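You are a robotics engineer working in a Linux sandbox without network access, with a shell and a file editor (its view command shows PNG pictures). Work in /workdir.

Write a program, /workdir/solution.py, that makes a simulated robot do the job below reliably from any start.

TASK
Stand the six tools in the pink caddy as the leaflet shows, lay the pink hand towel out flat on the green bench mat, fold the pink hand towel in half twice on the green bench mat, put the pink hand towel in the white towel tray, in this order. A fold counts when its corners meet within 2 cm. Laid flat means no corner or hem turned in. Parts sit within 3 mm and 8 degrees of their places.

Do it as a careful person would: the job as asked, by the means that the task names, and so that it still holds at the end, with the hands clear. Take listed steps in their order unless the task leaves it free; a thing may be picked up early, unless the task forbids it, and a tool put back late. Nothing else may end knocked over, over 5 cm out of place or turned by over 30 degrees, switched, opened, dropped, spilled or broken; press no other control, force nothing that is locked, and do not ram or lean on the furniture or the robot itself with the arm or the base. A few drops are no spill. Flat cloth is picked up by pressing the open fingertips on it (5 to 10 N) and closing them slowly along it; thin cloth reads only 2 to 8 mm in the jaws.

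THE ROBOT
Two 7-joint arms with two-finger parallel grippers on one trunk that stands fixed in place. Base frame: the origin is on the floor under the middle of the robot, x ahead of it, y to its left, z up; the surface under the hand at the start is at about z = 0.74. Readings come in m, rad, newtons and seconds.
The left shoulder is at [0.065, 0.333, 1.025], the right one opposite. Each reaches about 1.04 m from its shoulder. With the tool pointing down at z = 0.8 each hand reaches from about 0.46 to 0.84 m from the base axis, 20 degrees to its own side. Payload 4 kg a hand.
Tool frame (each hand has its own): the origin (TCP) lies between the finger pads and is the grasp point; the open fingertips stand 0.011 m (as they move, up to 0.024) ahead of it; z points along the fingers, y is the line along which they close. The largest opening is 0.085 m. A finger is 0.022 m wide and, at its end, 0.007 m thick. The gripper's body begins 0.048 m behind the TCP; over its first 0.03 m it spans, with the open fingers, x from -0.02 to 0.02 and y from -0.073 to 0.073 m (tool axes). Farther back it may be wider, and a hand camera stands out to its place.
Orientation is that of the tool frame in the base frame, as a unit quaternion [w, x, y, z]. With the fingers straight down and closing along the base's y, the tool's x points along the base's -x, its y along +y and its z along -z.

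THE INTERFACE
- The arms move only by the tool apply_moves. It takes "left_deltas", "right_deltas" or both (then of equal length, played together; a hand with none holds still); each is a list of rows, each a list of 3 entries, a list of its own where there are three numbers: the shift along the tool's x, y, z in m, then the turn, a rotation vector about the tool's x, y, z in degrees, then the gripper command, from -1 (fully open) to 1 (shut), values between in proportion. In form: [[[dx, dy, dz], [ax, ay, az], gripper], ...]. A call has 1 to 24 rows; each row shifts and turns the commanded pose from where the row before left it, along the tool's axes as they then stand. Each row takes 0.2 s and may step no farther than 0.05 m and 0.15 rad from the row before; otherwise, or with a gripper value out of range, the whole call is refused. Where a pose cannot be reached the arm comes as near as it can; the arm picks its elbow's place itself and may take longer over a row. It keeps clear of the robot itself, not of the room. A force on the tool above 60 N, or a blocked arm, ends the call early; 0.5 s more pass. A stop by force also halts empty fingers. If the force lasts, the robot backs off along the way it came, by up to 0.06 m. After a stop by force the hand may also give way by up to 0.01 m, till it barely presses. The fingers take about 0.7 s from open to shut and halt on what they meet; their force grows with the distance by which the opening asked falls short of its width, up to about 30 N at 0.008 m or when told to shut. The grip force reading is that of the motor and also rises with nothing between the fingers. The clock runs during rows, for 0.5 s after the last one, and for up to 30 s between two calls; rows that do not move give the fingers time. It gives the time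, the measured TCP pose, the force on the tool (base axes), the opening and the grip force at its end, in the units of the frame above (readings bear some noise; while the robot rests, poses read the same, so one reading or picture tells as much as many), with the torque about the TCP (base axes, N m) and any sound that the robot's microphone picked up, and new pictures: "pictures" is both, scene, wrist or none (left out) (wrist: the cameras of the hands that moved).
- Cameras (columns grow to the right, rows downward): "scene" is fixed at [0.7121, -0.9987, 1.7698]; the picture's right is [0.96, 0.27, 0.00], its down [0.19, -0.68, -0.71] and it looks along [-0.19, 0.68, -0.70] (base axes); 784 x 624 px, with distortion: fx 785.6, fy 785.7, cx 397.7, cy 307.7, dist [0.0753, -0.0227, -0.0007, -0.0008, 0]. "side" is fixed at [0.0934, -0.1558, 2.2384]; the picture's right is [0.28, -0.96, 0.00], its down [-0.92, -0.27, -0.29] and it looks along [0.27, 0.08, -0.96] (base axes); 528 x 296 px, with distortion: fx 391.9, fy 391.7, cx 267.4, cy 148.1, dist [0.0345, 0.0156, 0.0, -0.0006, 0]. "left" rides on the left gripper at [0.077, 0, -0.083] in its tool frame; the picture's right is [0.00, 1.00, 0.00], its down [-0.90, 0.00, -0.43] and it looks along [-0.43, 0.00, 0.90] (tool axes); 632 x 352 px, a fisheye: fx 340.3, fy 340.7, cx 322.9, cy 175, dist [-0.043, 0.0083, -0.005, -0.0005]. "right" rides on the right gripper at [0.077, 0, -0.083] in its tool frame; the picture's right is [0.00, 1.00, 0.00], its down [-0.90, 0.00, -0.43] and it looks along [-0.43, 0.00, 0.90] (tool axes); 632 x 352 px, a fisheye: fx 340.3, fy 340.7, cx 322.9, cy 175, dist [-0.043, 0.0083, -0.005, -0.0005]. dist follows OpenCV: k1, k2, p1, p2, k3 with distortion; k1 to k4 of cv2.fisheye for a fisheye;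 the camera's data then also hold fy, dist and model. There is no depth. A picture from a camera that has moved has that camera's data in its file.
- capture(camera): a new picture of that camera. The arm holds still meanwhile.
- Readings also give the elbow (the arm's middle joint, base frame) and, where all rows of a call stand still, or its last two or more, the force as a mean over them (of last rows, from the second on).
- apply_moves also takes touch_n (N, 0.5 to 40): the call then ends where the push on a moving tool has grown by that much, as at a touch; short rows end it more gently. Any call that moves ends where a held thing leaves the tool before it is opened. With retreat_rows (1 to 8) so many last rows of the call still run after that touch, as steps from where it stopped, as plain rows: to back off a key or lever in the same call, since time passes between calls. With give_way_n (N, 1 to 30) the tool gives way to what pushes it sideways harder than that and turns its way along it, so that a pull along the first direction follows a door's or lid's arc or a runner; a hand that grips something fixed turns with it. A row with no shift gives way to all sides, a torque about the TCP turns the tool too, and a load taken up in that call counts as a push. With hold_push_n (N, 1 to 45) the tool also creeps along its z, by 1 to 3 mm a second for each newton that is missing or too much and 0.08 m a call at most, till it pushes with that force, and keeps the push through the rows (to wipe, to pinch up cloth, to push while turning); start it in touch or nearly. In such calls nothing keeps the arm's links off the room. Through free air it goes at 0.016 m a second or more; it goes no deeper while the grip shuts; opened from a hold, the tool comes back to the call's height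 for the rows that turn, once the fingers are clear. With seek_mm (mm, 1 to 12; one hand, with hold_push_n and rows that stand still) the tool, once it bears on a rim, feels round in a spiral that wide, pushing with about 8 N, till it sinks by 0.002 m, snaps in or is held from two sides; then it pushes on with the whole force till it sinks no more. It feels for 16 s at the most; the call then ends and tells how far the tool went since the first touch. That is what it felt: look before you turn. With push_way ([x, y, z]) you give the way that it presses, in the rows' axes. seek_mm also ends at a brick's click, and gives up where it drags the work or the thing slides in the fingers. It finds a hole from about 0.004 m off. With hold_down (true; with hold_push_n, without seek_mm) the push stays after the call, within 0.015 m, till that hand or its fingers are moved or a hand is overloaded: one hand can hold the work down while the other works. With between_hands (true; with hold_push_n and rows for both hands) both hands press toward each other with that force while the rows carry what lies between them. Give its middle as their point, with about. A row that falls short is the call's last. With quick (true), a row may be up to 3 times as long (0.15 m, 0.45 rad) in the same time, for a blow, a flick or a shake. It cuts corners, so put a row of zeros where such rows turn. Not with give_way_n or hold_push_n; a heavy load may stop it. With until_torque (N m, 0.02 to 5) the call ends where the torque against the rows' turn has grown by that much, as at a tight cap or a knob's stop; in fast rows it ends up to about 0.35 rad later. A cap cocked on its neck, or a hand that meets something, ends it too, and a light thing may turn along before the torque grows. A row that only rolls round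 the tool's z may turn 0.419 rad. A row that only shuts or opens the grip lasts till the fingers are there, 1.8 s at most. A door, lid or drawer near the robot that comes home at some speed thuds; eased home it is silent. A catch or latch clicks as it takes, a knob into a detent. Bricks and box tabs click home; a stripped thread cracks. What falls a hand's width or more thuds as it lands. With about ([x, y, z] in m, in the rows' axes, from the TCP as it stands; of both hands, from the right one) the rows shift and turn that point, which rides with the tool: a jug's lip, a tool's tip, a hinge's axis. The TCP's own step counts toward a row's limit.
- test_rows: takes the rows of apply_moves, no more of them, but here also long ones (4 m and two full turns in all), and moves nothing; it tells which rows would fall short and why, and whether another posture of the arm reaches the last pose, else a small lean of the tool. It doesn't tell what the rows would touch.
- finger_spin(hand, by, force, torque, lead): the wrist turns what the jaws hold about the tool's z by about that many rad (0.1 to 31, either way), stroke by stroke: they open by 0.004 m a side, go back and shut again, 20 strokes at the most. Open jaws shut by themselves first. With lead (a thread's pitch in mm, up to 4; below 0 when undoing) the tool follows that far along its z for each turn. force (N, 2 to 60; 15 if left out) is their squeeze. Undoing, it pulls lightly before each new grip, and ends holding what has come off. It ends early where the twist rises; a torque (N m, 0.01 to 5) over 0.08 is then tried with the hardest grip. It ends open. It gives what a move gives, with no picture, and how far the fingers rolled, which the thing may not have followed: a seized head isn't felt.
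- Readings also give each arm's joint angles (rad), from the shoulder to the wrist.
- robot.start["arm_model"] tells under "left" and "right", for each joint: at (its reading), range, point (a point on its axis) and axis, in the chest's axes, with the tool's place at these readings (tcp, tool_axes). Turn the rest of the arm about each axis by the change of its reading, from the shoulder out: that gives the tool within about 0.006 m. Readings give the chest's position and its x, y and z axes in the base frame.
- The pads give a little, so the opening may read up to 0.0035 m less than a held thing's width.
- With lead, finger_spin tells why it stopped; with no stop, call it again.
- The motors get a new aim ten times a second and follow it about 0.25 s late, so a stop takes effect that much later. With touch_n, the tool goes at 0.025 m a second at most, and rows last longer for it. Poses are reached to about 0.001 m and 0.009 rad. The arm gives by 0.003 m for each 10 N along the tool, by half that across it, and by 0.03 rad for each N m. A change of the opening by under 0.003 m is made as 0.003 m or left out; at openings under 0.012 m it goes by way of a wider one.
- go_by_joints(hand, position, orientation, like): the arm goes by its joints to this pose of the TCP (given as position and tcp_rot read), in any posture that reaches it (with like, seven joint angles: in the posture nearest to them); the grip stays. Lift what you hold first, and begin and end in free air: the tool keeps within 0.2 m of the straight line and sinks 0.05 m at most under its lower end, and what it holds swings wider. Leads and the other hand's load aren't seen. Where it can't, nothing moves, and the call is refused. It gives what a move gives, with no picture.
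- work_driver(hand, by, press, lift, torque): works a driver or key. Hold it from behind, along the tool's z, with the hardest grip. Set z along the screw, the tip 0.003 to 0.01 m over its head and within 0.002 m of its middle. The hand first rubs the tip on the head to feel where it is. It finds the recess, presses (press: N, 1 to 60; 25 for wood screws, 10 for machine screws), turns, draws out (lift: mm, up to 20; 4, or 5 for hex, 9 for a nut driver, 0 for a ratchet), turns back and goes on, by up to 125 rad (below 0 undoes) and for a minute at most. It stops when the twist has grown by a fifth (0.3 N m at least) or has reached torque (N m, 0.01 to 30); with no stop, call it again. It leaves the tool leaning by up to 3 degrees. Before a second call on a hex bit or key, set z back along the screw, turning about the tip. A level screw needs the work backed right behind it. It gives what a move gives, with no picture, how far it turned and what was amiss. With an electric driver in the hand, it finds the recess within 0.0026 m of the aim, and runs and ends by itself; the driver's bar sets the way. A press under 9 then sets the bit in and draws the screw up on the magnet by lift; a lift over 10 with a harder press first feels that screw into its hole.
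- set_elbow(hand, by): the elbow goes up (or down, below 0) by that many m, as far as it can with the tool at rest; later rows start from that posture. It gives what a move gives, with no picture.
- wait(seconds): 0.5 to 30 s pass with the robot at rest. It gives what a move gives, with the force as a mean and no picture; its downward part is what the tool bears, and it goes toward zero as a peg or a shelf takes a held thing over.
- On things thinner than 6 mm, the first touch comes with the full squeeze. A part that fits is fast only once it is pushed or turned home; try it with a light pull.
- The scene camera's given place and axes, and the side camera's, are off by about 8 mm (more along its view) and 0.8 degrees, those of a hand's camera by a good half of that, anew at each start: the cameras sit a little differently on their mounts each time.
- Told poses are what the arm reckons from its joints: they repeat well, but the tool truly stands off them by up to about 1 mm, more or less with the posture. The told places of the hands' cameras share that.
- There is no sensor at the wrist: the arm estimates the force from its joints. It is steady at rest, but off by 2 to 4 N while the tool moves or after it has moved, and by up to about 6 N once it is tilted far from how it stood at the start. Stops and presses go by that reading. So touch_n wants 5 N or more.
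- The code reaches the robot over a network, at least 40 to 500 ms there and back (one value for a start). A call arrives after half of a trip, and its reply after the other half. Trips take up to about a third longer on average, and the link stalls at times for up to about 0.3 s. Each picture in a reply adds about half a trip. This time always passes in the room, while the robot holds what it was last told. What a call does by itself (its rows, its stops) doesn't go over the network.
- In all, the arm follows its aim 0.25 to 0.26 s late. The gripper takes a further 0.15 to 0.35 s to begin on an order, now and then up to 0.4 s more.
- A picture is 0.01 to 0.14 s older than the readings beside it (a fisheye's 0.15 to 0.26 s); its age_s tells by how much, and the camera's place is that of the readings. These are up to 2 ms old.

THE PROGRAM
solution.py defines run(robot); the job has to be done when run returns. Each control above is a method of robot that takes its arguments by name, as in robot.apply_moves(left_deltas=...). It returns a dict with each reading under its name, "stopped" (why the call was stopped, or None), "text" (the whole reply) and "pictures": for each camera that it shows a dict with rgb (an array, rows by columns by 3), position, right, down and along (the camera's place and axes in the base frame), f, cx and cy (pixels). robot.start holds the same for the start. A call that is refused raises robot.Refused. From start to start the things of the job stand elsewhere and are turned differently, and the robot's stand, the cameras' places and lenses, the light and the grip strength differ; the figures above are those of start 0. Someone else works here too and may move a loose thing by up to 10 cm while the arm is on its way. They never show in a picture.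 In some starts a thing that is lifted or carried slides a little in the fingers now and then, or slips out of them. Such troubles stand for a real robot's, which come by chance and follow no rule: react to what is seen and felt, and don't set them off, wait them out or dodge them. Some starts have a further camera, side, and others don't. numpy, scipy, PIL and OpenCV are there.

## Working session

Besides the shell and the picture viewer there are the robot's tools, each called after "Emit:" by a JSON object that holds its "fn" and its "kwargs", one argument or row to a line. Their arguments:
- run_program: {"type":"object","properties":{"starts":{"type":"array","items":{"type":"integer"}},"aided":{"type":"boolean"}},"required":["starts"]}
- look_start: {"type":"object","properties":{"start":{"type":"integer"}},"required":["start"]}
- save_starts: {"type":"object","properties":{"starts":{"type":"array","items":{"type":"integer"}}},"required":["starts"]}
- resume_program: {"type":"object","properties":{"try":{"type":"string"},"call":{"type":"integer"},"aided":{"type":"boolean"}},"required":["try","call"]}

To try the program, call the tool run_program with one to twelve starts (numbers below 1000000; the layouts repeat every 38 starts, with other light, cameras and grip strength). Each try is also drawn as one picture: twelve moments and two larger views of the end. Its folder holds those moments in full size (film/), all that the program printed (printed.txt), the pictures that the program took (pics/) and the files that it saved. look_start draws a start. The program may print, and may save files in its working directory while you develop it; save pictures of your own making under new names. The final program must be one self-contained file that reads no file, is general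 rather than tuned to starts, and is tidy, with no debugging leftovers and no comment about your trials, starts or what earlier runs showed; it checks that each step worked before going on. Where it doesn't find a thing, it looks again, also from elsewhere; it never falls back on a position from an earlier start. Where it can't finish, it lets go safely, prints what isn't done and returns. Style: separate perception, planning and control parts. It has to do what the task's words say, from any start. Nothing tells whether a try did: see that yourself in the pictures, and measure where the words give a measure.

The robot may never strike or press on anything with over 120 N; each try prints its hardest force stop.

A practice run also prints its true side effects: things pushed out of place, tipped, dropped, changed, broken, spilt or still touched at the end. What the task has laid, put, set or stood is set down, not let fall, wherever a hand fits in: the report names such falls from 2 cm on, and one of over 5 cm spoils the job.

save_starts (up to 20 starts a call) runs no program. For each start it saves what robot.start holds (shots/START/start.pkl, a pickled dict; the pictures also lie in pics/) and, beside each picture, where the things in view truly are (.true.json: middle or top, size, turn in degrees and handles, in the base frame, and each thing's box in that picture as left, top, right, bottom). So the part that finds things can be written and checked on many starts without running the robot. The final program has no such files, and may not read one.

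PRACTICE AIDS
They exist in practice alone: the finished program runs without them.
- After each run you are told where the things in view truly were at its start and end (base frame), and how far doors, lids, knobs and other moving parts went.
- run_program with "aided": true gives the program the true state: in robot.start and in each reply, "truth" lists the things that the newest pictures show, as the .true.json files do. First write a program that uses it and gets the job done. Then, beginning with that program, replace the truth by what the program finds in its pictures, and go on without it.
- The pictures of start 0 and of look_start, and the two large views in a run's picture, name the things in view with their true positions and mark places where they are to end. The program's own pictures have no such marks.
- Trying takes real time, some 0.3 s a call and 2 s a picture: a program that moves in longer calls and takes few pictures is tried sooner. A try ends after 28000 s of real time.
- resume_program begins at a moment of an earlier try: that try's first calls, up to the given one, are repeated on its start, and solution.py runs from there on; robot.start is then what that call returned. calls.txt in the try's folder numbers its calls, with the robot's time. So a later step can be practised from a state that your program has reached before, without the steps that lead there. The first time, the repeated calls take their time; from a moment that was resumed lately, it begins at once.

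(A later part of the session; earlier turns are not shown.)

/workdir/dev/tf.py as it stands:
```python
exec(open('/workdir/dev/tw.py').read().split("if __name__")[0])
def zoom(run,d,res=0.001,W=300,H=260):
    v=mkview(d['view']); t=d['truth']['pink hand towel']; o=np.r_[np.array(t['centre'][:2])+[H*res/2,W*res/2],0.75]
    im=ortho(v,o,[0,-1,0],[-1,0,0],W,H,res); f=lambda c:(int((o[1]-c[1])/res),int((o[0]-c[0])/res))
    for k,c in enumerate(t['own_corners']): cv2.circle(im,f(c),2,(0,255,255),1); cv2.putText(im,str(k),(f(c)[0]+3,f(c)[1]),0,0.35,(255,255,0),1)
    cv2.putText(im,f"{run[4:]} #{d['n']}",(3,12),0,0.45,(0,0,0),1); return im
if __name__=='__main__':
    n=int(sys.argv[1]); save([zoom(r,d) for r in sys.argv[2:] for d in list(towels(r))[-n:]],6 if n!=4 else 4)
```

Emit:
{"fn": "run_program", "kwargs": {
  "starts": [38,4,44,12,51,54,57,58,61,62,64,65],
  "aided": true
}}

```text
start 38: the program crashed; ended at 221 s after 83 calls; force stops 0; side effects: none; picture: runs/053_start38/film.png
truly, at the start (base frame, m): manicure caddy middle [0.533, 0.343, 0.76], turned -109.0 degrees; almond oil bottle middle [0.381, 0.247, 0.784], turned -99.0 degrees; shine block middle [0.368, 0.167, 0.789], turned -99.0 degrees; glass nail file middle [0.375, 0.206, 0.806], turned -99.0 degrees; dusting brush middle [0.293, 0.296, 0.789], turned 137.0 degrees; corrector pen middle [0.389, 0.287, 0.8], turned -99.0 degrees; balm stick middle [0.394, 0.327, 0.781], turned -99.0 degrees; pink hand towel middle [0.462, -0.126, 0.759], its own corners [[0.441, -0.096, 0.743], [0.394, -0.217, 0.743], [0.635, -0.174, 0.743], [0.504, 0.026, 0.745]], 44% lying open; green bench mat top [0.488, -0.07, 0.74], turned -90.0 degrees; towel tray top [0.528, -0.32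, 0.744], turned -100.0 degrees; left manicure caddy parts board middle [0.385, 0.268, 0.752], turned -99.0 degrees; white towel tray middle [0.528, -0.32, 0.755], turned -100.0 degrees; manicure caddy leaflet middle [0.824, -0.155, 0.873], turned -88.0 degrees
truly, at the end (base frame, m): manicure caddy middle [0.533, 0.343, 0.76], turned -109.0 degrees; almond oil bottle middle [0.381, 0.247, 0.784], turned -99.0 degrees; shine block middle [0.368, 0.167, 0.789], turned -99.0 degrees; glass nail file middle [0.375, 0.206, 0.806], turned -99.0 degrees; dusting brush middle [0.293, 0.296, 0.789], turned 137.0 degrees; corrector pen middle [0.389, 0.287, 0.8], turned -99.0 degrees; balm stick middle [0.394, 0.327, 0.781], turned -99.0 degrees; pink hand towel middle [0.54, -0.035, 0.746], its own corners [[0.612, 0.104, 0.748], [0.632, -0.16, 0.757], [0.613, -0.178, 0.743], [0.626, 0.1, 0.746]], 50% lying open; green bench mat top [0.488, -0.07, 0.74], turned -90.0 degrees; towel tray top [0.528, -0.32, 0.744], turned -100.0 degrees; white towel tray middle [0.528, -0.32, 0.755], turned -100.0 degrees
Traceback (most recent call last):
  File "solution.py", line 2442, in run
    TowelJob(bench).run()
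    ~~~~~~~~~~~~~~~~~~~^^
  File "solution.py", line 2434, in run
    self.stow(sheet)
    ~~~~~~~~~^^^^^^^
  File "solution.py", line 2416, in stow
    pinch = pinch_at_crease(sheet, self.ways[1] + 180, tray)
                                   ~~~~~~~~~^^^
IndexError: list index out of range

start 4: the program crashed; ended at 337 s after 107 calls; force stops 0; side effects: none; picture: runs/053_start4/film.png
truly, at the start (base frame, m): manicure caddy middle [0.609, 0.422, 0.76], turned 173.0 degrees; almond oil bottle middle [0.35, 0.253, 0.78], turned -128.0 degrees; shine block middle [0.427, 0.246, 0.789], turned -87.0 degrees; glass nail file middle [0.425, 0.286, 0.806], turned -87.0 degrees; dusting brush middle [0.417, 0.451, 0.793], turned -87.0 degrees; corrector pen middle [0.422, 0.368, 0.8], turned -87.0 degrees; balm stick middle [0.419, 0.408, 0.781], turned -87.0 degrees; pink hand towel middle [0.513, -0.022, 0.759], its own corners [[0.512, 0.018, 0.743], [0.422, -0.074, 0.743], [0.625, -0.108, 0.743], [0.646, 0.084, 0.744]], 40% lying open; green bench mat top [0.538, 0.03, 0.74], turned -90.0 degrees; towel tray top [0.492, -0.213, 0.744], turned -98.0 degrees; left manicure caddy parts board middle [0.422, 0.348, 0.752], turned -87.0 degrees; white towel tray middle [0.492, -0.213, 0.755], turned -98.0 degrees
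truly, at the end (base frame, m): manicure caddy middle [0.609, 0.422, 0.76], turned 173.0 degrees; almond oil bottle middle [0.35, 0.253, 0.78], turned -128.0 degrees; shine block middle [0.427, 0.246, 0.789], turned -87.0 degrees; glass nail file middle [0.425, 0.286, 0.806], turned -87.0 degrees; dusting brush middle [0.417, 0.451, 0.793], turned -87.0 degrees; corrector pen middle [0.422, 0.368, 0.8], turned -87.0 degrees; balm stick middle [0.419, 0.408, 0.781], turned -87.0 degrees; pink hand towel middle [0.607, -0.003, 0.752], its own corners [[0.679, -0.082, 0.754], [0.682, -0.079, 0.747], [0.687, -0.07, 0.743], [0.678, -0.073, 0.76]], 27% lying open; green bench mat top [0.538, 0.03, 0.74], turned -90.0 degrees; towel tray top [0.492, -0.215, 0.744], turned -99.0 degrees; white towel tray middle [0.492, -0.215, 0.755], turned -99.0 degrees
Traceback (most recent call last):
  File "solution.py", line 2442, in run
    TowelJob(bench).run()
    ~~~~~~~~~~~~~~~~~~~^^
  File "solution.py", line 2434, in run
    self.stow(sheet)
    ~~~~~~~~~^^^^^^^
  File "solution.py", line 2417, in stow
    self.move_packet(pinch, plan_stowing(self.arounds(TRAY), pinch, tray))
    ~~~~~~~~~~~~~~~~^^^^^^^^^^^^^^^^^^^^^^^^^^^^^^^^^^^^^^^^^^^^^^^^^^^^^^
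  File "solution.py", line 2409, in move_packet
    self.carry(*plan)
    ~~~~~~~~~~^^^^^^^
  File "solution.py", line 2464, in g
    r = f(*a, **k)
  File "solution.py", line 2463, in g
    if before: before(*a, **k)
               ~~~~~~^^^^^^^^^
  File "solution.py", line 2527, in _carry
    log("CARRY", *[f"{h} {H.pose.p} yaw {wrap(H.pose.yaw+180):.0f} cost {H.cost:.1f}" for h, H in holds.items()], "way", lay.way, "end", 0 if fold else lay.end, "kind", ("F" if fold else "L") + str(next(iter(holds.values())).pinch.layers))
                                                                                                                                                        ^^^^^^^
AttributeError: 'Setting' object has no attribute 'end'

start 44: the program crashed; ended at 287 s after 109 calls; force stops 0; side effects: none; picture: runs/053_start44/film.png
truly, at the start (base frame, m): manicure caddy middle [0.671, 0.234, 0.76], turned 93.0 degrees; almond oil bottle middle [0.482, 0.196, 0.784], turned -99.0 degrees; shine block middle [0.525, 0.085, 0.785], turned 136.0 degrees; glass nail file middle [0.476, 0.155, 0.806], turned -99.0 degrees; dusting brush middle [0.56, 0.175, 0.789], turned 121.0 degrees; corrector pen middle [0.49, 0.236, 0.8], turned -99.0 degrees; balm stick middle [0.495, 0.276, 0.781], turned -99.0 degrees; pink hand towel middle [0.63, -0.191, 0.758], its own corners [[0.618, -0.17, 0.743], [0.57, -0.269, 0.744], [0.768, -0.222, 0.743], [0.676, -0.076, 0.758]], 38% lying open; green bench mat top [0.638, -0.12, 0.74], turned -90.0 degrees; towel tray top [0.626, -0.44, 0.744], turned -91.0 degrees; left manicure caddy parts board middle [0.486, 0.217, 0.752], turned -99.0 degrees; white towel tray middle [0.626, -0.44, 0.755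], turned -91.0 degrees
truly, at the end (base frame, m): manicure caddy middle [0.671, 0.234, 0.76], turned 93.0 degrees; almond oil bottle middle [0.482, 0.196, 0.784], turned -99.0 degrees; shine block middle [0.525, 0.085, 0.785], turned 136.0 degrees; glass nail file middle [0.476, 0.155, 0.806], turned -99.0 degrees; dusting brush middle [0.56, 0.175, 0.789], turned 121.0 degrees; corrector pen middle [0.49, 0.236, 0.8], turned -99.0 degrees; balm stick middle [0.495, 0.276, 0.781], turned -99.0 degrees; pink hand towel middle [0.651, -0.073, 0.753], its own corners [[0.73, -0.01, 0.746], [0.732, 0.004, 0.76], [0.718, -0.009, 0.767], [0.737, -0.015, 0.743]], 26% lying open; green bench mat top [0.638, -0.12, 0.74], turned -90.0 degrees; towel tray top [0.626, -0.44, 0.744], turned -91.0 degrees; white towel tray middle [0.626, -0.44, 0.755], turned -91.0 degrees
Traceback (most recent call last):
  File "solution.py", line 2442, in run
    TowelJob(bench).run()
    ~~~~~~~~~~~~~~~~~~~^^
  File "solution.py", line 2434, in run
    self.stow(sheet)
    ~~~~~~~~~^^^^^^^
  File "solution.py", line 2417, in stow
    self.move_packet(pinch, plan_stowing(self.arounds(TRAY), pinch, tray))
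    ~~~~~~~~~~~~~~~~^^^^^^^^^^^^^^^^^^^^^^^^^^^^^^^^^^^^^^^^^^^^^^^^^^^^^^
  File "solution.py", line 2409, in move_packet
    self.carry(*plan)
    ~~~~~~~~~~^^^^^^^
  File "solution.py", line 2464, in g
    r = f(*a, **k)
  File "solution.py", line 2463, in g
    if before: before(*a, **k)
               ~~~~~~^^^^^^^^^
  File "solution.py", line 2527, in _carry
    log("CARRY", *[f"{h} {H.pose.p} yaw {wrap(H.pose.yaw+180):.0f} cost {H.cost:.1f}" for h, H in holds.items()], "way", lay.way, "end", 0 if fold else lay.end, "kind", ("F" if fold else "L") + str(next(iter(holds.values())).pinch.layers))
                                                                                                                                                        ^^^^^^^
AttributeError: 'Setting' object has no attribute 'end'

start 12: the program crashed; ended at 323 s after 117 calls; force stops 0; side effects: none; picture: runs/053_start12/film.png
truly, at the start (base frame, m): manicure caddy middle [0.592, 0.485, 0.76], turned -60.0 degrees; almond oil bottle middle [0.356, 0.526, 0.78], turned 89.0 degrees; shine block middle [0.432, 0.415, 0.789], turned -88.0 degrees; glass nail file middle [0.43, 0.455, 0.806], turned -88.0 degrees; dusting brush middle [0.352, 0.409, 0.789], turned 175.0 degrees; corrector pen middle [0.429, 0.537, 0.8], turned -88.0 degrees; balm stick middle [0.426, 0.577, 0.781], turned -88.0 degrees; pink hand towel middle [0.574, 0.147, 0.759], its own corners [[0.567, 0.175, 0.743], [0.518, 0.071, 0.743], [0.723, 0.109, 0.743], [0.606, 0.261, 0.751]], 34% lying open; green bench mat top [0.538, 0.18, 0.74], turned -90.0 degrees; towel tray top [0.509, -0.12, 0.744], turned -83.0 degrees; left manicure caddy parts board middle [0.428, 0.517,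 0.752], turned -88.0 degrees; white towel tray middle [0.509, -0.12, 0.755], turned -83.0 degrees
truly, at the end (base frame, m): manicure caddy middle [0.592, 0.485, 0.76], turned -60.0 degrees; almond oil bottle middle [0.356, 0.526, 0.78], turned 89.0 degrees; shine block middle [0.432, 0.415, 0.789], turned -88.0 degrees; glass nail file middle [0.43, 0.455, 0.806], turned -88.0 degrees; dusting brush middle [0.352, 0.409, 0.789], turned 175.0 degrees; corrector pen middle [0.429, 0.537, 0.8], turned -88.0 degrees; balm stick middle [0.426, 0.577, 0.781], turned -88.0 degrees; pink hand towel middle [0.443, 0.235, 0.752], its own corners [[0.352, 0.297, 0.744], [0.361, 0.293, 0.762], [0.367, 0.302, 0.753], [0.363, 0.302, 0.747]], 28% lying open; green bench mat top [0.538, 0.18, 0.74], turned -90.0 degrees; towel tray top [0.509, -0.12, 0.744], turned -83.0 degrees; white towel tray middle [0.509, -0.12, 0.755], turned -83.0 degrees
Traceback (most recent call last):
  File "solution.py", line 2442, in run
    TowelJob(bench).run()
    ~~~~~~~~~~~~~~~~~~~^^
  File "solution.py", line 2434, in run
    self.stow(sheet)
    ~~~~~~~~~^^^^^^^
  File "solution.py", line 2417, in stow
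    self.move_packet(pinch, plan_stowing(self.arounds(TRAY), pinch, tray))
    ~~~~~~~~~~~~~~~~^^^^^^^^^^^^^^^^^^^^^^^^^^^^^^^^^^^^^^^^^^^^^^^^^^^^^^
  File "solution.py", line 2409, in move_packet
    self.carry(*plan)
    ~~~~~~~~~~^^^^^^^
  File "solution.py", line 2464, in g
    r = f(*a, **k)
  File "solution.py", line 2463, in g
    if before: before(*a, **k)
               ~~~~~~^^^^^^^^^
  File "solution.py", line 2527, in _carry
    log("CARRY", *[f"{h} {H.pose.p} yaw {wrap(H.pose.yaw+180):.0f} cost {H.cost:.1f}" for h, H in holds.items()], "way", lay.way, "end", 0 if fold else lay.end, "kind", ("F" if fold else "L") + str(next(iter(holds.values())).pinch.layers))
                                                                                                                                                        ^^^^^^^
AttributeError: 'Setting' object has no attribute 'end'

start 51: the program ran to its end; ended at 781 s after 187 calls; force stops 0; side effects: none; picture: runs/053_start51/film.png
truly, at the start (base frame, m): manicure caddy middle [0.659, 0.189, 0.76], turned 129.0 degrees; almond oil bottle middle [0.443, 0.216, 0.784], turned -102.0 degrees; shine block middle [0.493, 0.396, 0.785], turned 103.0 degrees; glass nail file middle [0.434, 0.176, 0.806], turned -102.0 degrees; dusting brush middle [0.424, 0.398, 0.789], turned -122.0 degrees; corrector pen middle [0.453, 0.256, 0.8], turned -102.0 degrees; balm stick middle [0.459, 0.296, 0.781], turned -102.0 degrees; pink hand towel middle [0.537, -0.06, 0.758], its own corners [[0.514, -0.027, 0.743], [0.475, -0.144, 0.743], [0.679, -0.074, 0.744], [0.604, 0.096, 0.744]], 40% lying open; green bench mat top [0.588, -0.07, 0.74], turned -90.0 degrees; towel tray top [0.573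, -0.33, 0.744], turned -62.0 degrees; left manicure caddy parts board middle [0.447, 0.237, 0.752], turned -102.0 degrees; white towel tray middle [0.573, -0.33, 0.755], turned -62.0 degrees
truly, at the end (base frame, m): manicure caddy middle [0.659, 0.189, 0.76], turned 129.0 degrees; almond oil bottle middle [0.443, 0.216, 0.784], turned -102.0 degrees; shine block middle [0.493, 0.396, 0.785], turned 103.0 degrees; glass nail file middle [0.434, 0.176, 0.806], turned -102.0 degrees; dusting brush middle [0.424, 0.398, 0.789], turned -122.0 degrees; corrector pen middle [0.453, 0.256, 0.8], turned -102.0 degrees; balm stick middle [0.459, 0.296, 0.781], turned -102.0 degrees; pink hand towel middle [0.51, -0.077, 0.747], its own corners [[0.436, -0.128, 0.743], [0.634, -0.242, 0.747], [0.646, 0.091, 0.743], [0.379, 0.094, 0.747]], 86% lying open; green bench mat top [0.588, -0.07, 0.74], turned -90.0 degrees; towel tray top [0.573, -0.33, 0.744], turned -62.0 degrees; white towel tray middle [0.573, -0.33, 0.755], turned -62.0 degrees
Not done: the towel does not lie flat.

start 54: the program crashed; ended at 328 s after 107 calls; force stops 0; side effects: none; picture: runs/053_start54/film.png
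truly, at the start (base frame, m): manicure caddy middle [0.607, 0.305, 0.76], turned -96.0 degrees; almond oil bottle middle [0.516, 0.324, 0.78], turned 120.0 degrees; shine block middle [0.4, 0.248, 0.785], turned -36.0 degrees; glass nail file middle [0.458, 0.298, 0.806], turned -90.0 degrees; dusting brush middle [0.406, 0.301, 0.789], turned -58.0 degrees; corrector pen middle [0.459, 0.38, 0.8], turned -90.0 degrees; balm stick middle [0.458, 0.42, 0.781], turned -90.0 degrees; pink hand towel middle [0.538, 0.057, 0.757], its own corners [[0.526, 0.089, 0.743], [0.459, -0.013, 0.743], [0.662, 0.002, 0.748], [0.667, 0.175, 0.744]], 44% lying open; green bench mat top [0.588, 0.03, 0.74], turned -90.0 degrees; towel tray top [0.617, -0.324, 0.744], turned -78.0 degrees; left manicure caddy parts board middle [0.458, 0.36, 0.752], turned -90.0 degrees
truly, at the end (base frame, m): manicure caddy middle [0.607, 0.305, 0.76], turned -96.0 degrees; almond oil bottle middle [0.516, 0.324, 0.78], turned 120.0 degrees; shine block middle [0.4, 0.248, 0.785], turned -36.0 degrees; glass nail file middle [0.458, 0.298, 0.806], turned -90.0 degrees; dusting brush middle [0.406, 0.301, 0.789], turned -58.0 degrees; corrector pen middle [0.459, 0.38, 0.8], turned -90.0 degrees; balm stick middle [0.458, 0.42, 0.781], turned -90.0 degrees; pink hand towel middle [0.652, 0.046, 0.752], its own corners [[0.739, 0.107, 0.748], [0.734, 0.114, 0.752], [0.722, 0.099, 0.771], [0.74, 0.104, 0.743]], 27% lying open; green bench mat top [0.588, 0.03, 0.74], turned -90.0 degrees; towel tray top [0.617, -0.324, 0.744], turned -78.0 degrees; white towel tray middle [0.617, -0.324, 0.755], turned -78.0 degrees
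Traceback (most recent call last):
  File "solution.py", line 2442, in run
    TowelJob(bench).run()
    ~~~~~~~~~~~~~~~~~~~^^
  File "solution.py", line 2434, in run
    self.stow(sheet)
    ~~~~~~~~~^^^^^^^
  File "solution.py", line 2417, in stow
    self.move_packet(pinch, plan_stowing(self.arounds(TRAY), pinch, tray))
    ~~~~~~~~~~~~~~~~^^^^^^^^^^^^^^^^^^^^^^^^^^^^^^^^^^^^^^^^^^^^^^^^^^^^^^
  File "solution.py", line 2409, in move_packet
    self.carry(*plan)
    ~~~~~~~~~~^^^^^^^
  File "solution.py", line 2464, in g
    r = f(*a, **k)
  File "solution.py", line 2463, in g
    if before: before(*a, **k)
               ~~~~~~^^^^^^^^^
  File "solution.py", line 2527, in _carry
    log("CARRY", *[f"{h} {H.pose.p} yaw {wrap(H.pose.yaw+180):.0f} cost {H.cost:.1f}" for h, H in holds.items()], "way", lay.way, "end", 0 if fold else lay.end, "kind", ("F" if fold else "L") + str(next(iter(holds.values())).pinch.layers))
                                                                                                                                                        ^^^^^^^
AttributeError: 'Setting' object has no attribute 'end'

start 57: the program crashed; ended at 286 s after 107 calls; force stops 0; side effects: none; picture: runs/053_start57/film.png
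truly, at the start (base frame, m): manicure caddy middle [0.609, 0.243, 0.76], turned -98.0 degrees; almond oil bottle middle [0.5, 0.27, 0.784], turned -89.0 degrees; shine block middle [0.41, 0.176, 0.785], turned -141.0 degrees; glass nail file middle [0.501, 0.229, 0.806], turned -89.0 degrees; dusting brush middle [0.407, 0.31, 0.789], turned -116.0 degrees; corrector pen middle [0.501, 0.311, 0.8], turned -89.0 degrees; balm stick middle [0.499, 0.351, 0.781], turned -89.0 degrees; pink hand towel middle [0.533, -0.13, 0.758], its own corners [[0.524, -0.094, 0.743], [0.457, -0.202, 0.743], [0.651, -0.261, 0.743], [0.648, -0.005, 0.746]], 47% lying open; green bench mat top [0.588, -0.07, 0.74], turned -90.0 degrees; towel tray top [0.627, -0.415, 0.744], turned -117.0 degrees; left manicure caddy parts board middle [0.5, 0.291, 0.752], turned -89.0 degrees
truly, at the end (base frame, m): manicure caddy middle [0.609, 0.243, 0.76], turned -98.0 degrees; almond oil bottle middle [0.5, 0.27, 0.784], turned -89.0 degrees; shine block middle [0.41, 0.176, 0.785], turned -141.0 degrees; glass nail file middle [0.501, 0.229, 0.806], turned -89.0 degrees; dusting brush middle [0.407, 0.31, 0.789], turned -116.0 degrees; corrector pen middle [0.501, 0.311, 0.8], turned -89.0 degrees; balm stick middle [0.499, 0.351, 0.781], turned -89.0 degrees; pink hand towel middle [0.488, -0.016, 0.752], its own corners [[0.399, 0.043, 0.744], [0.411, 0.052, 0.761], [0.41, 0.054, 0.751], [0.407, 0.051, 0.745]], 27% lying open; green bench mat top [0.588, -0.07, 0.74], turned -90.0 degrees; towel tray top [0.627, -0.415, 0.744], turned -117.0 degrees; white towel tray middle [0.627, -0.415, 0.755], turned -117.0 degrees
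Traceback (most recent call last):
  File "solution.py", line 2442, in run
    TowelJob(bench).run()
    ~~~~~~~~~~~~~~~~~~~^^
  File "solution.py", line 2434, in run
    self.stow(sheet)
    ~~~~~~~~~^^^^^^^
  File "solution.py", line 2417, in stow
    self.move_packet(pinch, plan_stowing(self.arounds(TRAY), pinch, tray))
    ~~~~~~~~~~~~~~~~^^^^^^^^^^^^^^^^^^^^^^^^^^^^^^^^^^^^^^^^^^^^^^^^^^^^^^
  File "solution.py", line 2409, in move_packet
    self.carry(*plan)
    ~~~~~~~~~~^^^^^^^
  File "solution.py", line 2464, in g
    r = f(*a, **k)
  File "solution.py", line 2463, in g
    if before: before(*a, **k)
               ~~~~~~^^^^^^^^^
  File "solution.py", line 2527, in _carry
    log("CARRY", *[f"{h} {H.pose.p} yaw {wrap(H.pose.yaw+180):.0f} cost {H.cost:.1f}" for h, H in holds.items()], "way", lay.way, "end", 0 if fold else lay.end, "kind", ("F" if fold else "L") + str(next(iter(holds.values())).pinch.layers))
                                                                                                                                                        ^^^^^^^
AttributeError: 'Setting' object has no attribute 'end'

start 58: the program ran to its end; ended at 654 s after 196 calls; force stops 0; side effects: none; picture: runs/053_start58/film.png
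truly, at the start (base frame, m): manicure caddy middle [0.5, 0.222, 0.76], turned 86.0 degrees; almond oil bottle middle [0.308, 0.189, 0.784], turned -90.0 degrees; shine block middle [0.248, 0.203, 0.785], turned 133.0 degrees; glass nail file middle [0.308, 0.148, 0.806], turned -90.0 degrees; dusting brush middle [0.368, 0.26, 0.789], turned -24.0 degrees; corrector pen middle [0.309, 0.23, 0.8], turned -90.0 degrees; balm stick middle [0.308, 0.27, 0.781], turned -90.0 degrees; pink hand towel middle [0.37, -0.182, 0.758], its own corners [[0.367, -0.139, 0.743], [0.286, -0.239, 0.743], [0.471, -0.262, 0.755], [0.497, -0.067, 0.744]], 40% lying open; green bench mat top [0.438, -0.12, 0.74], turned -90.0 degrees; towel tray top [0.415, -0.416, 0.744], turned -62.0 degrees; left manicure caddy parts board middle [0.308, 0.21, 0.752], turned -90.0 degrees; white towel tray middle [0.415, -0.416, 0.755], turned -62.0 degrees
truly, at the end (base frame, m): manicure caddy middle [0.5, 0.222, 0.76], turned 86.0 degrees; almond oil bottle middle [0.308, 0.189, 0.784], turned -90.0 degrees; shine block middle [0.248, 0.203, 0.785], turned 133.0 degrees; glass nail file middle [0.308, 0.148, 0.806], turned -90.0 degrees; dusting brush middle [0.368, 0.26, 0.789], turned -24.0 degrees; corrector pen middle [0.309, 0.23, 0.8], turned -90.0 degrees; balm stick middle [0.308, 0.27, 0.781], turned -90.0 degrees; pink hand towel middle [0.408, -0.111, 0.744], its own corners [[0.229, 0.006, 0.746], [0.231, -0.136, 0.75], [0.588, -0.133, 0.749], [0.587, 0.007, 0.746]], 78% lying open; green bench mat top [0.438, -0.12, 0.74], turned -90.0 degrees; towel tray top [0.415, -0.419, 0.744], turned -63.0 degrees; white towel tray middle [0.415, -0.419, 0.755], turned -63.0 degrees
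Not done: the towel does not lie flat.

start 61: the program crashed; ended at 303 s after 109 calls; force stops 0; side effects: none; picture: runs/053_start61/film.png
truly, at the start (base frame, m): manicure caddy middle [0.523, 0.567, 0.76], turned 123.0 degrees; almond oil bottle middle [0.257, 0.461, 0.753], turned 90.0 degrees; shine block middle [0.413, 0.329, 0.785], turned -108.0 degrees; glass nail file middle [0.358, 0.398, 0.806], turned -90.0 degrees; dusting brush middle [0.35, 0.597, 0.789], turned 115.0 degrees; corrector pen middle [0.359, 0.48, 0.8], turned -90.0 degrees; balm stick middle [0.358, 0.52, 0.781], turned -90.0 degrees; pink hand towel middle [0.402, 0.11, 0.759], its own corners [[0.399, 0.151, 0.743], [0.329, 0.045, 0.743], [0.527, -0.002, 0.743], [0.43, 0.203, 0.751]], 37% lying open; green bench mat top [0.488, 0.13, 0.74], turned -90.0 degrees; towel tray top [0.479, -0.223, 0.744], turned -76.0 degrees; left manicure caddy parts board middle [0.358, 0.46, 0.752], turned -90.0 degrees; white towel tray middle [0.479, -0.223, 0.755], turned -76.0 degrees
truly, at the end (base frame, m): manicure caddy middle [0.523, 0.567, 0.76], turned 123.0 degrees; almond oil bottle middle [0.257, 0.461, 0.753], turned 90.0 degrees; shine block middle [0.413, 0.329, 0.785], turned -108.0 degrees; glass nail file middle [0.358, 0.398, 0.806], turned -90.0 degrees; dusting brush middle [0.35, 0.597, 0.789], turned 115.0 degrees; corrector pen middle [0.359, 0.48, 0.8], turned -90.0 degrees; balm stick middle [0.358, 0.52, 0.781], turned -90.0 degrees; pink hand towel middle [0.549, 0.176, 0.752], its own corners [[0.633, 0.24, 0.748], [0.63, 0.247, 0.754], [0.628, 0.23, 0.761], [0.632, 0.237, 0.743]], 27% lying open; green bench mat top [0.488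, 0.13, 0.74], turned -90.0 degrees; towel tray top [0.479, -0.223, 0.744], turned -76.0 degrees; white towel tray middle [0.479, -0.223, 0.755], turned -76.0 degrees
Traceback (most recent call last):
  File "solution.py", line 2442, in run
    TowelJob(bench).run()
    ~~~~~~~~~~~~~~~~~~~^^
  File "solution.py", line 2434, in run
    self.stow(sheet)
    ~~~~~~~~~^^^^^^^
  File "solution.py", line 2417, in stow
    self.move_packet(pinch, plan_stowing(self.arounds(TRAY), pinch, tray))
    ~~~~~~~~~~~~~~~~^^^^^^^^^^^^^^^^^^^^^^^^^^^^^^^^^^^^^^^^^^^^^^^^^^^^^^
  File "solution.py", line 2409, in move_packet
    self.carry(*plan)
    ~~~~~~~~~~^^^^^^^
  File "solution.py", line 2464, in g
    r = f(*a, **k)
  File "solution.py", line 2463, in g
    if before: before(*a, **k)
               ~~~~~~^^^^^^^^^
  File "solution.py", line 2527, in _carry
    log("CARRY", *[f"{h} {H.pose.p} yaw {wrap(H.pose.yaw+180):.0f} cost {H.cost:.1f}" for h, H in holds.items()], "way", lay.way, "end", 0 if fold else lay.end, "kind", ("F" if fold else "L") + str(next(iter(holds.values())).pinch.layers))
                                                                                                                                                        ^^^^^^^
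AttributeError: 'Setting' object has no attribute 'end'

start 62: the program crashed; ended at 349 s after 109 calls; force stops 0; side effects: none; picture: runs/053_start62/film.png
truly, at the start (base frame, m): manicure caddy middle [0.573, 0.343, 0.76], turned 90.0 degrees; almond oil bottle middle [0.352, 0.248, 0.78], turned 87.0 degrees; shine block middle [0.413, 0.123, 0.789], turned -94.0 degrees; glass nail file middle [0.416, 0.163, 0.806], turned -94.0 degrees; dusting brush middle [0.466, 0.127, 0.789], turned -142.0 degrees; corrector pen middle [0.423, 0.245, 0.8], turned -94.0 degrees; balm stick middle [0.424, 0.285, 0.781], turned -94.0 degrees; pink hand towel middle [0.46, -0.14, 0.759], its own corners [[0.454, -0.104, 0.743], [0.386, -0.21, 0.743], [0.575, -0.218, 0.759], [0.589, -0.026, 0.744]], 40% lying open; green bench mat top [0.538, -0.12, 0.74], turned -90.0 degrees; towel tray top [0.507, -0.337, 0.744], turned -84.0 degrees; left manicure caddy parts board middle [0.42, 0.225, 0.752], turned -94.0 degrees; white towel tray middle [0.507, -0.337, 0.755], turned -84.0 degrees; manicure caddy leaflet middle [0.875, -0.037, 0.873], turned -74.0 degrees
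truly, at the end (base frame, m): manicure caddy middle [0.573, 0.343, 0.76], turned 90.0 degrees; almond oil bottle middle [0.352, 0.248, 0.78], turned 87.0 degrees; shine block middle [0.413, 0.123, 0.789], turned -94.0 degrees; glass nail file middle [0.416, 0.163, 0.806], turned -94.0 degrees; dusting brush middle [0.466, 0.127, 0.789], turned -142.0 degrees; corrector pen middle [0.423, 0.245, 0.8], turned -94.0 degrees; balm stick middle [0.424, 0.285, 0.781], turned -94.0 degrees; pink hand towel middle [0.602, -0.122, 0.752], its own corners [[0.676, -0.196, 0.754], [0.688, -0.188, 0.746], [0.692, -0.177, 0.743], [0.675, -0.189, 0.76]], 27% lying open; green bench mat top [0.538, -0.12, 0.74], turned -90.0 degrees; towel tray top [0.507, -0.34, 0.744], turned -84.0 degrees; white towel tray middle [0.507, -0.34, 0.755], turned -84.0 degrees
Traceback (most recent call last):
  File "solution.py", line 2442, in run
    TowelJob(bench).run()
    ~~~~~~~~~~~~~~~~~~~^^
  File "solution.py", line 2434, in run
    self.stow(sheet)
    ~~~~~~~~~^^^^^^^
  File "solution.py", line 2417, in stow
    self.move_packet(pinch, plan_stowing(self.arounds(TRAY), pinch, tray))
    ~~~~~~~~~~~~~~~~^^^^^^^^^^^^^^^^^^^^^^^^^^^^^^^^^^^^^^^^^^^^^^^^^^^^^^
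  File "solution.py", line 2409, in move_packet
    self.carry(*plan)
    ~~~~~~~~~~^^^^^^^
  File "solution.py", line 2464, in g
    r = f(*a, **k)
  File "solution.py", line 2463, in g
    if before: before(*a, **k)
               ~~~~~~^^^^^^^^^
  File "solution.py", line 2527, in _carry
    log("CARRY", *[f"{h} {H.pose.p} yaw {wrap(H.pose.yaw+180):.0f} cost {H.cost:.1f}" for h, H in holds.items()], "way", lay.way, "end", 0 if fold else lay.end, "kind", ("F" if fold else "L") + str(next(iter(holds.values())).pinch.layers))
                                                                                                                                                        ^^^^^^^
AttributeError: 'Setting' object has no attribute 'end'

start 64: the program crashed; ended at 313 s after 107 calls; force stops 0; side effects: none; picture: runs/053_start64/film.png
truly, at the start (base frame, m): manicure caddy middle [0.549, 0.162, 0.76], turned 170.0 degrees; almond oil bottle middle [0.372, 0.308, 0.78], turned 107.0 degrees; shine block middle [0.379, 0.231, 0.785], turned 175.0 degrees; glass nail file middle [0.331, 0.159, 0.806], turned -85.0 degrees; dusting brush middle [0.316, 0.323, 0.793], turned -85.0 degrees; corrector pen middle [0.325, 0.241, 0.8], turned -85.0 degrees; balm stick middle [0.32, 0.281, 0.781], turned -85.0 degrees; pink hand towel middle [0.463, -0.076, 0.757], its own corners [[0.451, -0.045, 0.743], [0.399, -0.153, 0.744], [0.603, -0.122, 0.743], [0.562, 0.069, 0.745]], 45% lying open; green bench mat top [0.488, -0.07, 0.74], turned -90.0 degrees; towel tray top [0.474, -0.334, 0.744], turned -118.0 degrees; white towel tray middle [0.474, -0.334, 0.755], turned -118.0 degrees; left manicure caddy parts board middle [0.325, 0.221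, 0.752], turned -85.0 degrees; manicure caddy leaflet middle [0.831, -0.06, 0.873], turned -91.0 degrees
truly, at the end (base frame, m): manicure caddy middle [0.549, 0.162, 0.76], turned 170.0 degrees; almond oil bottle middle [0.372, 0.308, 0.78], turned 107.0 degrees; shine block middle [0.379, 0.231, 0.785], turned 175.0 degrees; glass nail file middle [0.331, 0.159, 0.806], turned -85.0 degrees; dusting brush middle [0.316, 0.324, 0.793], turned -85.0 degrees; corrector pen middle [0.325, 0.241, 0.8], turned -85.0 degrees; balm stick middle [0.32, 0.281, 0.781], turned -85.0 degrees; pink hand towel middle [0.554, 0.014, 0.752], its own corners [[0.636, 0.084, 0.749], [0.631, 0.087, 0.755], [0.631, 0.076, 0.765], [0.64, 0.078, 0.744]], 28% lying open; green bench mat top [0.488, -0.07, 0.74], turned -90.0 degrees; towel tray top [0.474, -0.334, 0.744], turned -118.0 degrees; white towel tray middle [0.474, -0.334, 0.755], turned -118.0 degrees
Traceback (most recent call last):
  File "solution.py", line 2442, in run
    TowelJob(bench).run()
    ~~~~~~~~~~~~~~~~~~~^^
  File "solution.py", line 2434, in run
    self.stow(sheet)
    ~~~~~~~~~^^^^^^^
  File "solution.py", line 2417, in stow
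    self.move_packet(pinch, plan_stowing(self.arounds(TRAY), pinch, tray))
    ~~~~~~~~~~~~~~~~^^^^^^^^^^^^^^^^^^^^^^^^^^^^^^^^^^^^^^^^^^^^^^^^^^^^^^
  File "solution.py", line 2409, in move_packet
    self.carry(*plan)
    ~~~~~~~~~~^^^^^^^
  File "solution.py", line 2464, in g
    r = f(*a, **k)
  File "solution.py", line 2463, in g
    if before: before(*a, **k)
               ~~~~~~^^^^^^^^^
  File "solution.py", line 2527, in _carry
    log("CARRY", *[f"{h} {H.pose.p} yaw {wrap(H.pose.yaw+180):.0f} cost {H.cost:.1f}" for h, H in holds.items()], "way", lay.way, "end", 0 if fold else lay.end, "kind", ("F" if fold else "L") + str(next(iter(holds.values())).pinch.layers))
                                                                                                                                                        ^^^^^^^
AttributeError: 'Setting' object has no attribute 'end'

start 65: the program crashed; ended at 291 s after 109 calls; force stops 0; side effects: none; picture: runs/053_start65/film.png
truly, at the start (base frame, m): manicure caddy middle [0.549, 0.468, 0.76], turned -19.0 degrees; almond oil bottle middle [0.299, 0.432, 0.78], turned -148.0 degrees; shine block middle [0.423, 0.326, 0.785], turned 30.0 degrees; glass nail file middle [0.363, 0.299, 0.806], turned -88.0 degrees; dusting brush middle [0.359, 0.464, 0.793], turned -88.0 degrees; corrector pen middle [0.363, 0.381, 0.8], turned -88.0 degrees; balm stick middle [0.36, 0.421, 0.781], turned -88.0 degrees; pink hand towel middle [0.485, 0.031, 0.757], its own corners [[0.473, 0.06, 0.743], [0.416, -0.041, 0.743], [0.622, -0.021, 0.743], [0.576, 0.17, 0.745]], 42% lying open; green bench mat top [0.488, 0.03, 0.74], turned -90.0 degrees; towel tray top [0.48, -0.206, 0.744],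 turned -105.0 degrees; left manicure caddy parts board middle [0.362, 0.361, 0.752], turned -88.0 degrees; white towel tray middle [0.48, -0.206, 0.755], turned -105.0 degrees
truly, at the end (base frame, m): manicure caddy middle [0.549, 0.468, 0.76], turned -19.0 degrees; almond oil bottle middle [0.299, 0.432, 0.78], turned -148.0 degrees; shine block middle [0.423, 0.326, 0.785], turned 30.0 degrees; glass nail file middle [0.363, 0.299, 0.806], turned -88.0 degrees; dusting brush middle [0.359, 0.464, 0.793], turned -88.0 degrees; corrector pen middle [0.363, 0.381, 0.8], turned -88.0 degrees; balm stick middle [0.36, 0.421, 0.781], turned -88.0 degrees; pink hand towel middle [0.555, 0.141, 0.752], its own corners [[0.63, 0.208, 0.748], [0.635, 0.215, 0.756], [0.634, 0.205, 0.762], [0.64, 0.198, 0.743]], 28% lying open; green bench mat top [0.488, 0.03, 0.74], turned -90.0 degrees; towel tray top [0.48, -0.206, 0.744], turned -105.0 degrees; white towel tray middle [0.48, -0.206, 0.755], turned -105.0 degrees
Traceback (most recent call last):
  File "solution.py", line 2442, in run
    TowelJob(bench).run()
    ~~~~~~~~~~~~~~~~~~~^^
  File "solution.py", line 2434, in run
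    self.stow(sheet)
    ~~~~~~~~~^^^^^^^
  File "solution.py", line 2417, in stow
    self.move_packet(pinch, plan_stowing(self.arounds(TRAY), pinch, tray))
    ~~~~~~~~~~~~~~~~^^^^^^^^^^^^^^^^^^^^^^^^^^^^^^^^^^^^^^^^^^^^^^^^^^^^^^
  File "solution.py", line 2409, in move_packet
    self.carry(*plan)
    ~~~~~~~~~~^^^^^^^
  File "solution.py", line 2464, in g
    r = f(*a, **k)
  File "solution.py", line 2463, in g
    if before: before(*a, **k)
               ~~~~~~^^^^^^^^^
  File "solution.py", line 2527, in _carry
    log("CARRY", *[f"{h} {H.pose.p} yaw {wrap(H.pose.yaw+180):.0f} cost {H.cost:.1f}" for h, H in holds.items()], "way", lay.way, "end", 0 if fold else lay.end, "kind", ("F" if fold else "L") + str(next(iter(holds.values())).pinch.layers))
                                                                                                                                                        ^^^^^^^
AttributeError: 'Setting' object has no attribute 'end'
```

```bash
cd /workdir; python dev/st.py '053_*' | sed 's/ |w[-0-9]* g[0-9/]*//g'; python dev/tf.py 3 $(cd runs; ls -d 053_*)
```

```text
4 0.4 0.91 1.0 |F1 w-3 g2/6 0.53 L+7,-12 R-5,-9 |F2 w-94 g7 0.27 +9,-4 +12,-7 +4,-9 =14 ^37 <est13>
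12 0.34 0.95 1.0 |F1 w180 g7/3 0.52 L-4,-11 R-11,-5 |F2 w91 g13 0.28 +5,-11 +5,-15 -4,-9 =16 ^44 <est10>
38 0.44 1.0 |F1 w0 g6/9 g4/5 0.5 L-14,+4 R+19,+18 |F2 w92 0.5 |F2 w92 0.5 <notfolded 1>
44 0.38 0.93 1.0 |F1 w-1 SLIP g2/2 0.5 L-9,+6 R+18,+13 |F2 w92 g6 0.26 +5,+7 +19,+4 +7,+19 =20 ^35 <est13>
51 0.4 0.6 0.79 0.85 0.87 0.86 0.88 0.86 0.86 [the towel does not lie flat]
54 0.44 0.93 1.0 |F1 w-1 g4/4 0.51 L-2,+3 R+9,+15 |F2 w89 g10 0.27 +3,+1 +10,+6 -5,+18 =19 ^39 <est14>
57 0.47 0.99 1.0 |F1 w178 g2/3 0.52 L+0,-12 R-9,-8 |F2 w88 g7 0.27 +8,-8 +11,-11 +9,-12 =16 ^34 <est0>
58 0.4 0.72 0.77 SLIP 0.77 0.77 0.77 0.78 SLIP 0.77 0.78 [the towel does not lie flat]
61 0.37 0.93 1.0 |F1 w-2 g4/3 0.52 L+1,+3 R+5,+4 |F2 w90 g12 0.27 +3,-1 +10,+2 -7,+4 =17 ^33 <est16>
62 0.4 0.99 1.0 |F1 w0 g4/3 0.53 L+8,-13 R-6,-11 |F2 w-91 g8 0.27 +11,-4 +19,-16 +12,-17 =25 ^34 <est16>
64 0.45 0.92 1.0 |F1 w0 g2/3 0.53 L-5,+7 R+4,+10 |F2 w92 g7 0.28 +6,+4 +9,+9 -2,+9 =13 ^32 <est14>
65 0.42 0.91 1.0 |F1 w0 g3/3 0.52 L-10,+9 R+4,+12 |F2 w91 g7 0.28 +10,+10 +17,+5 +7,+6 =18 ^33 <est14>
```

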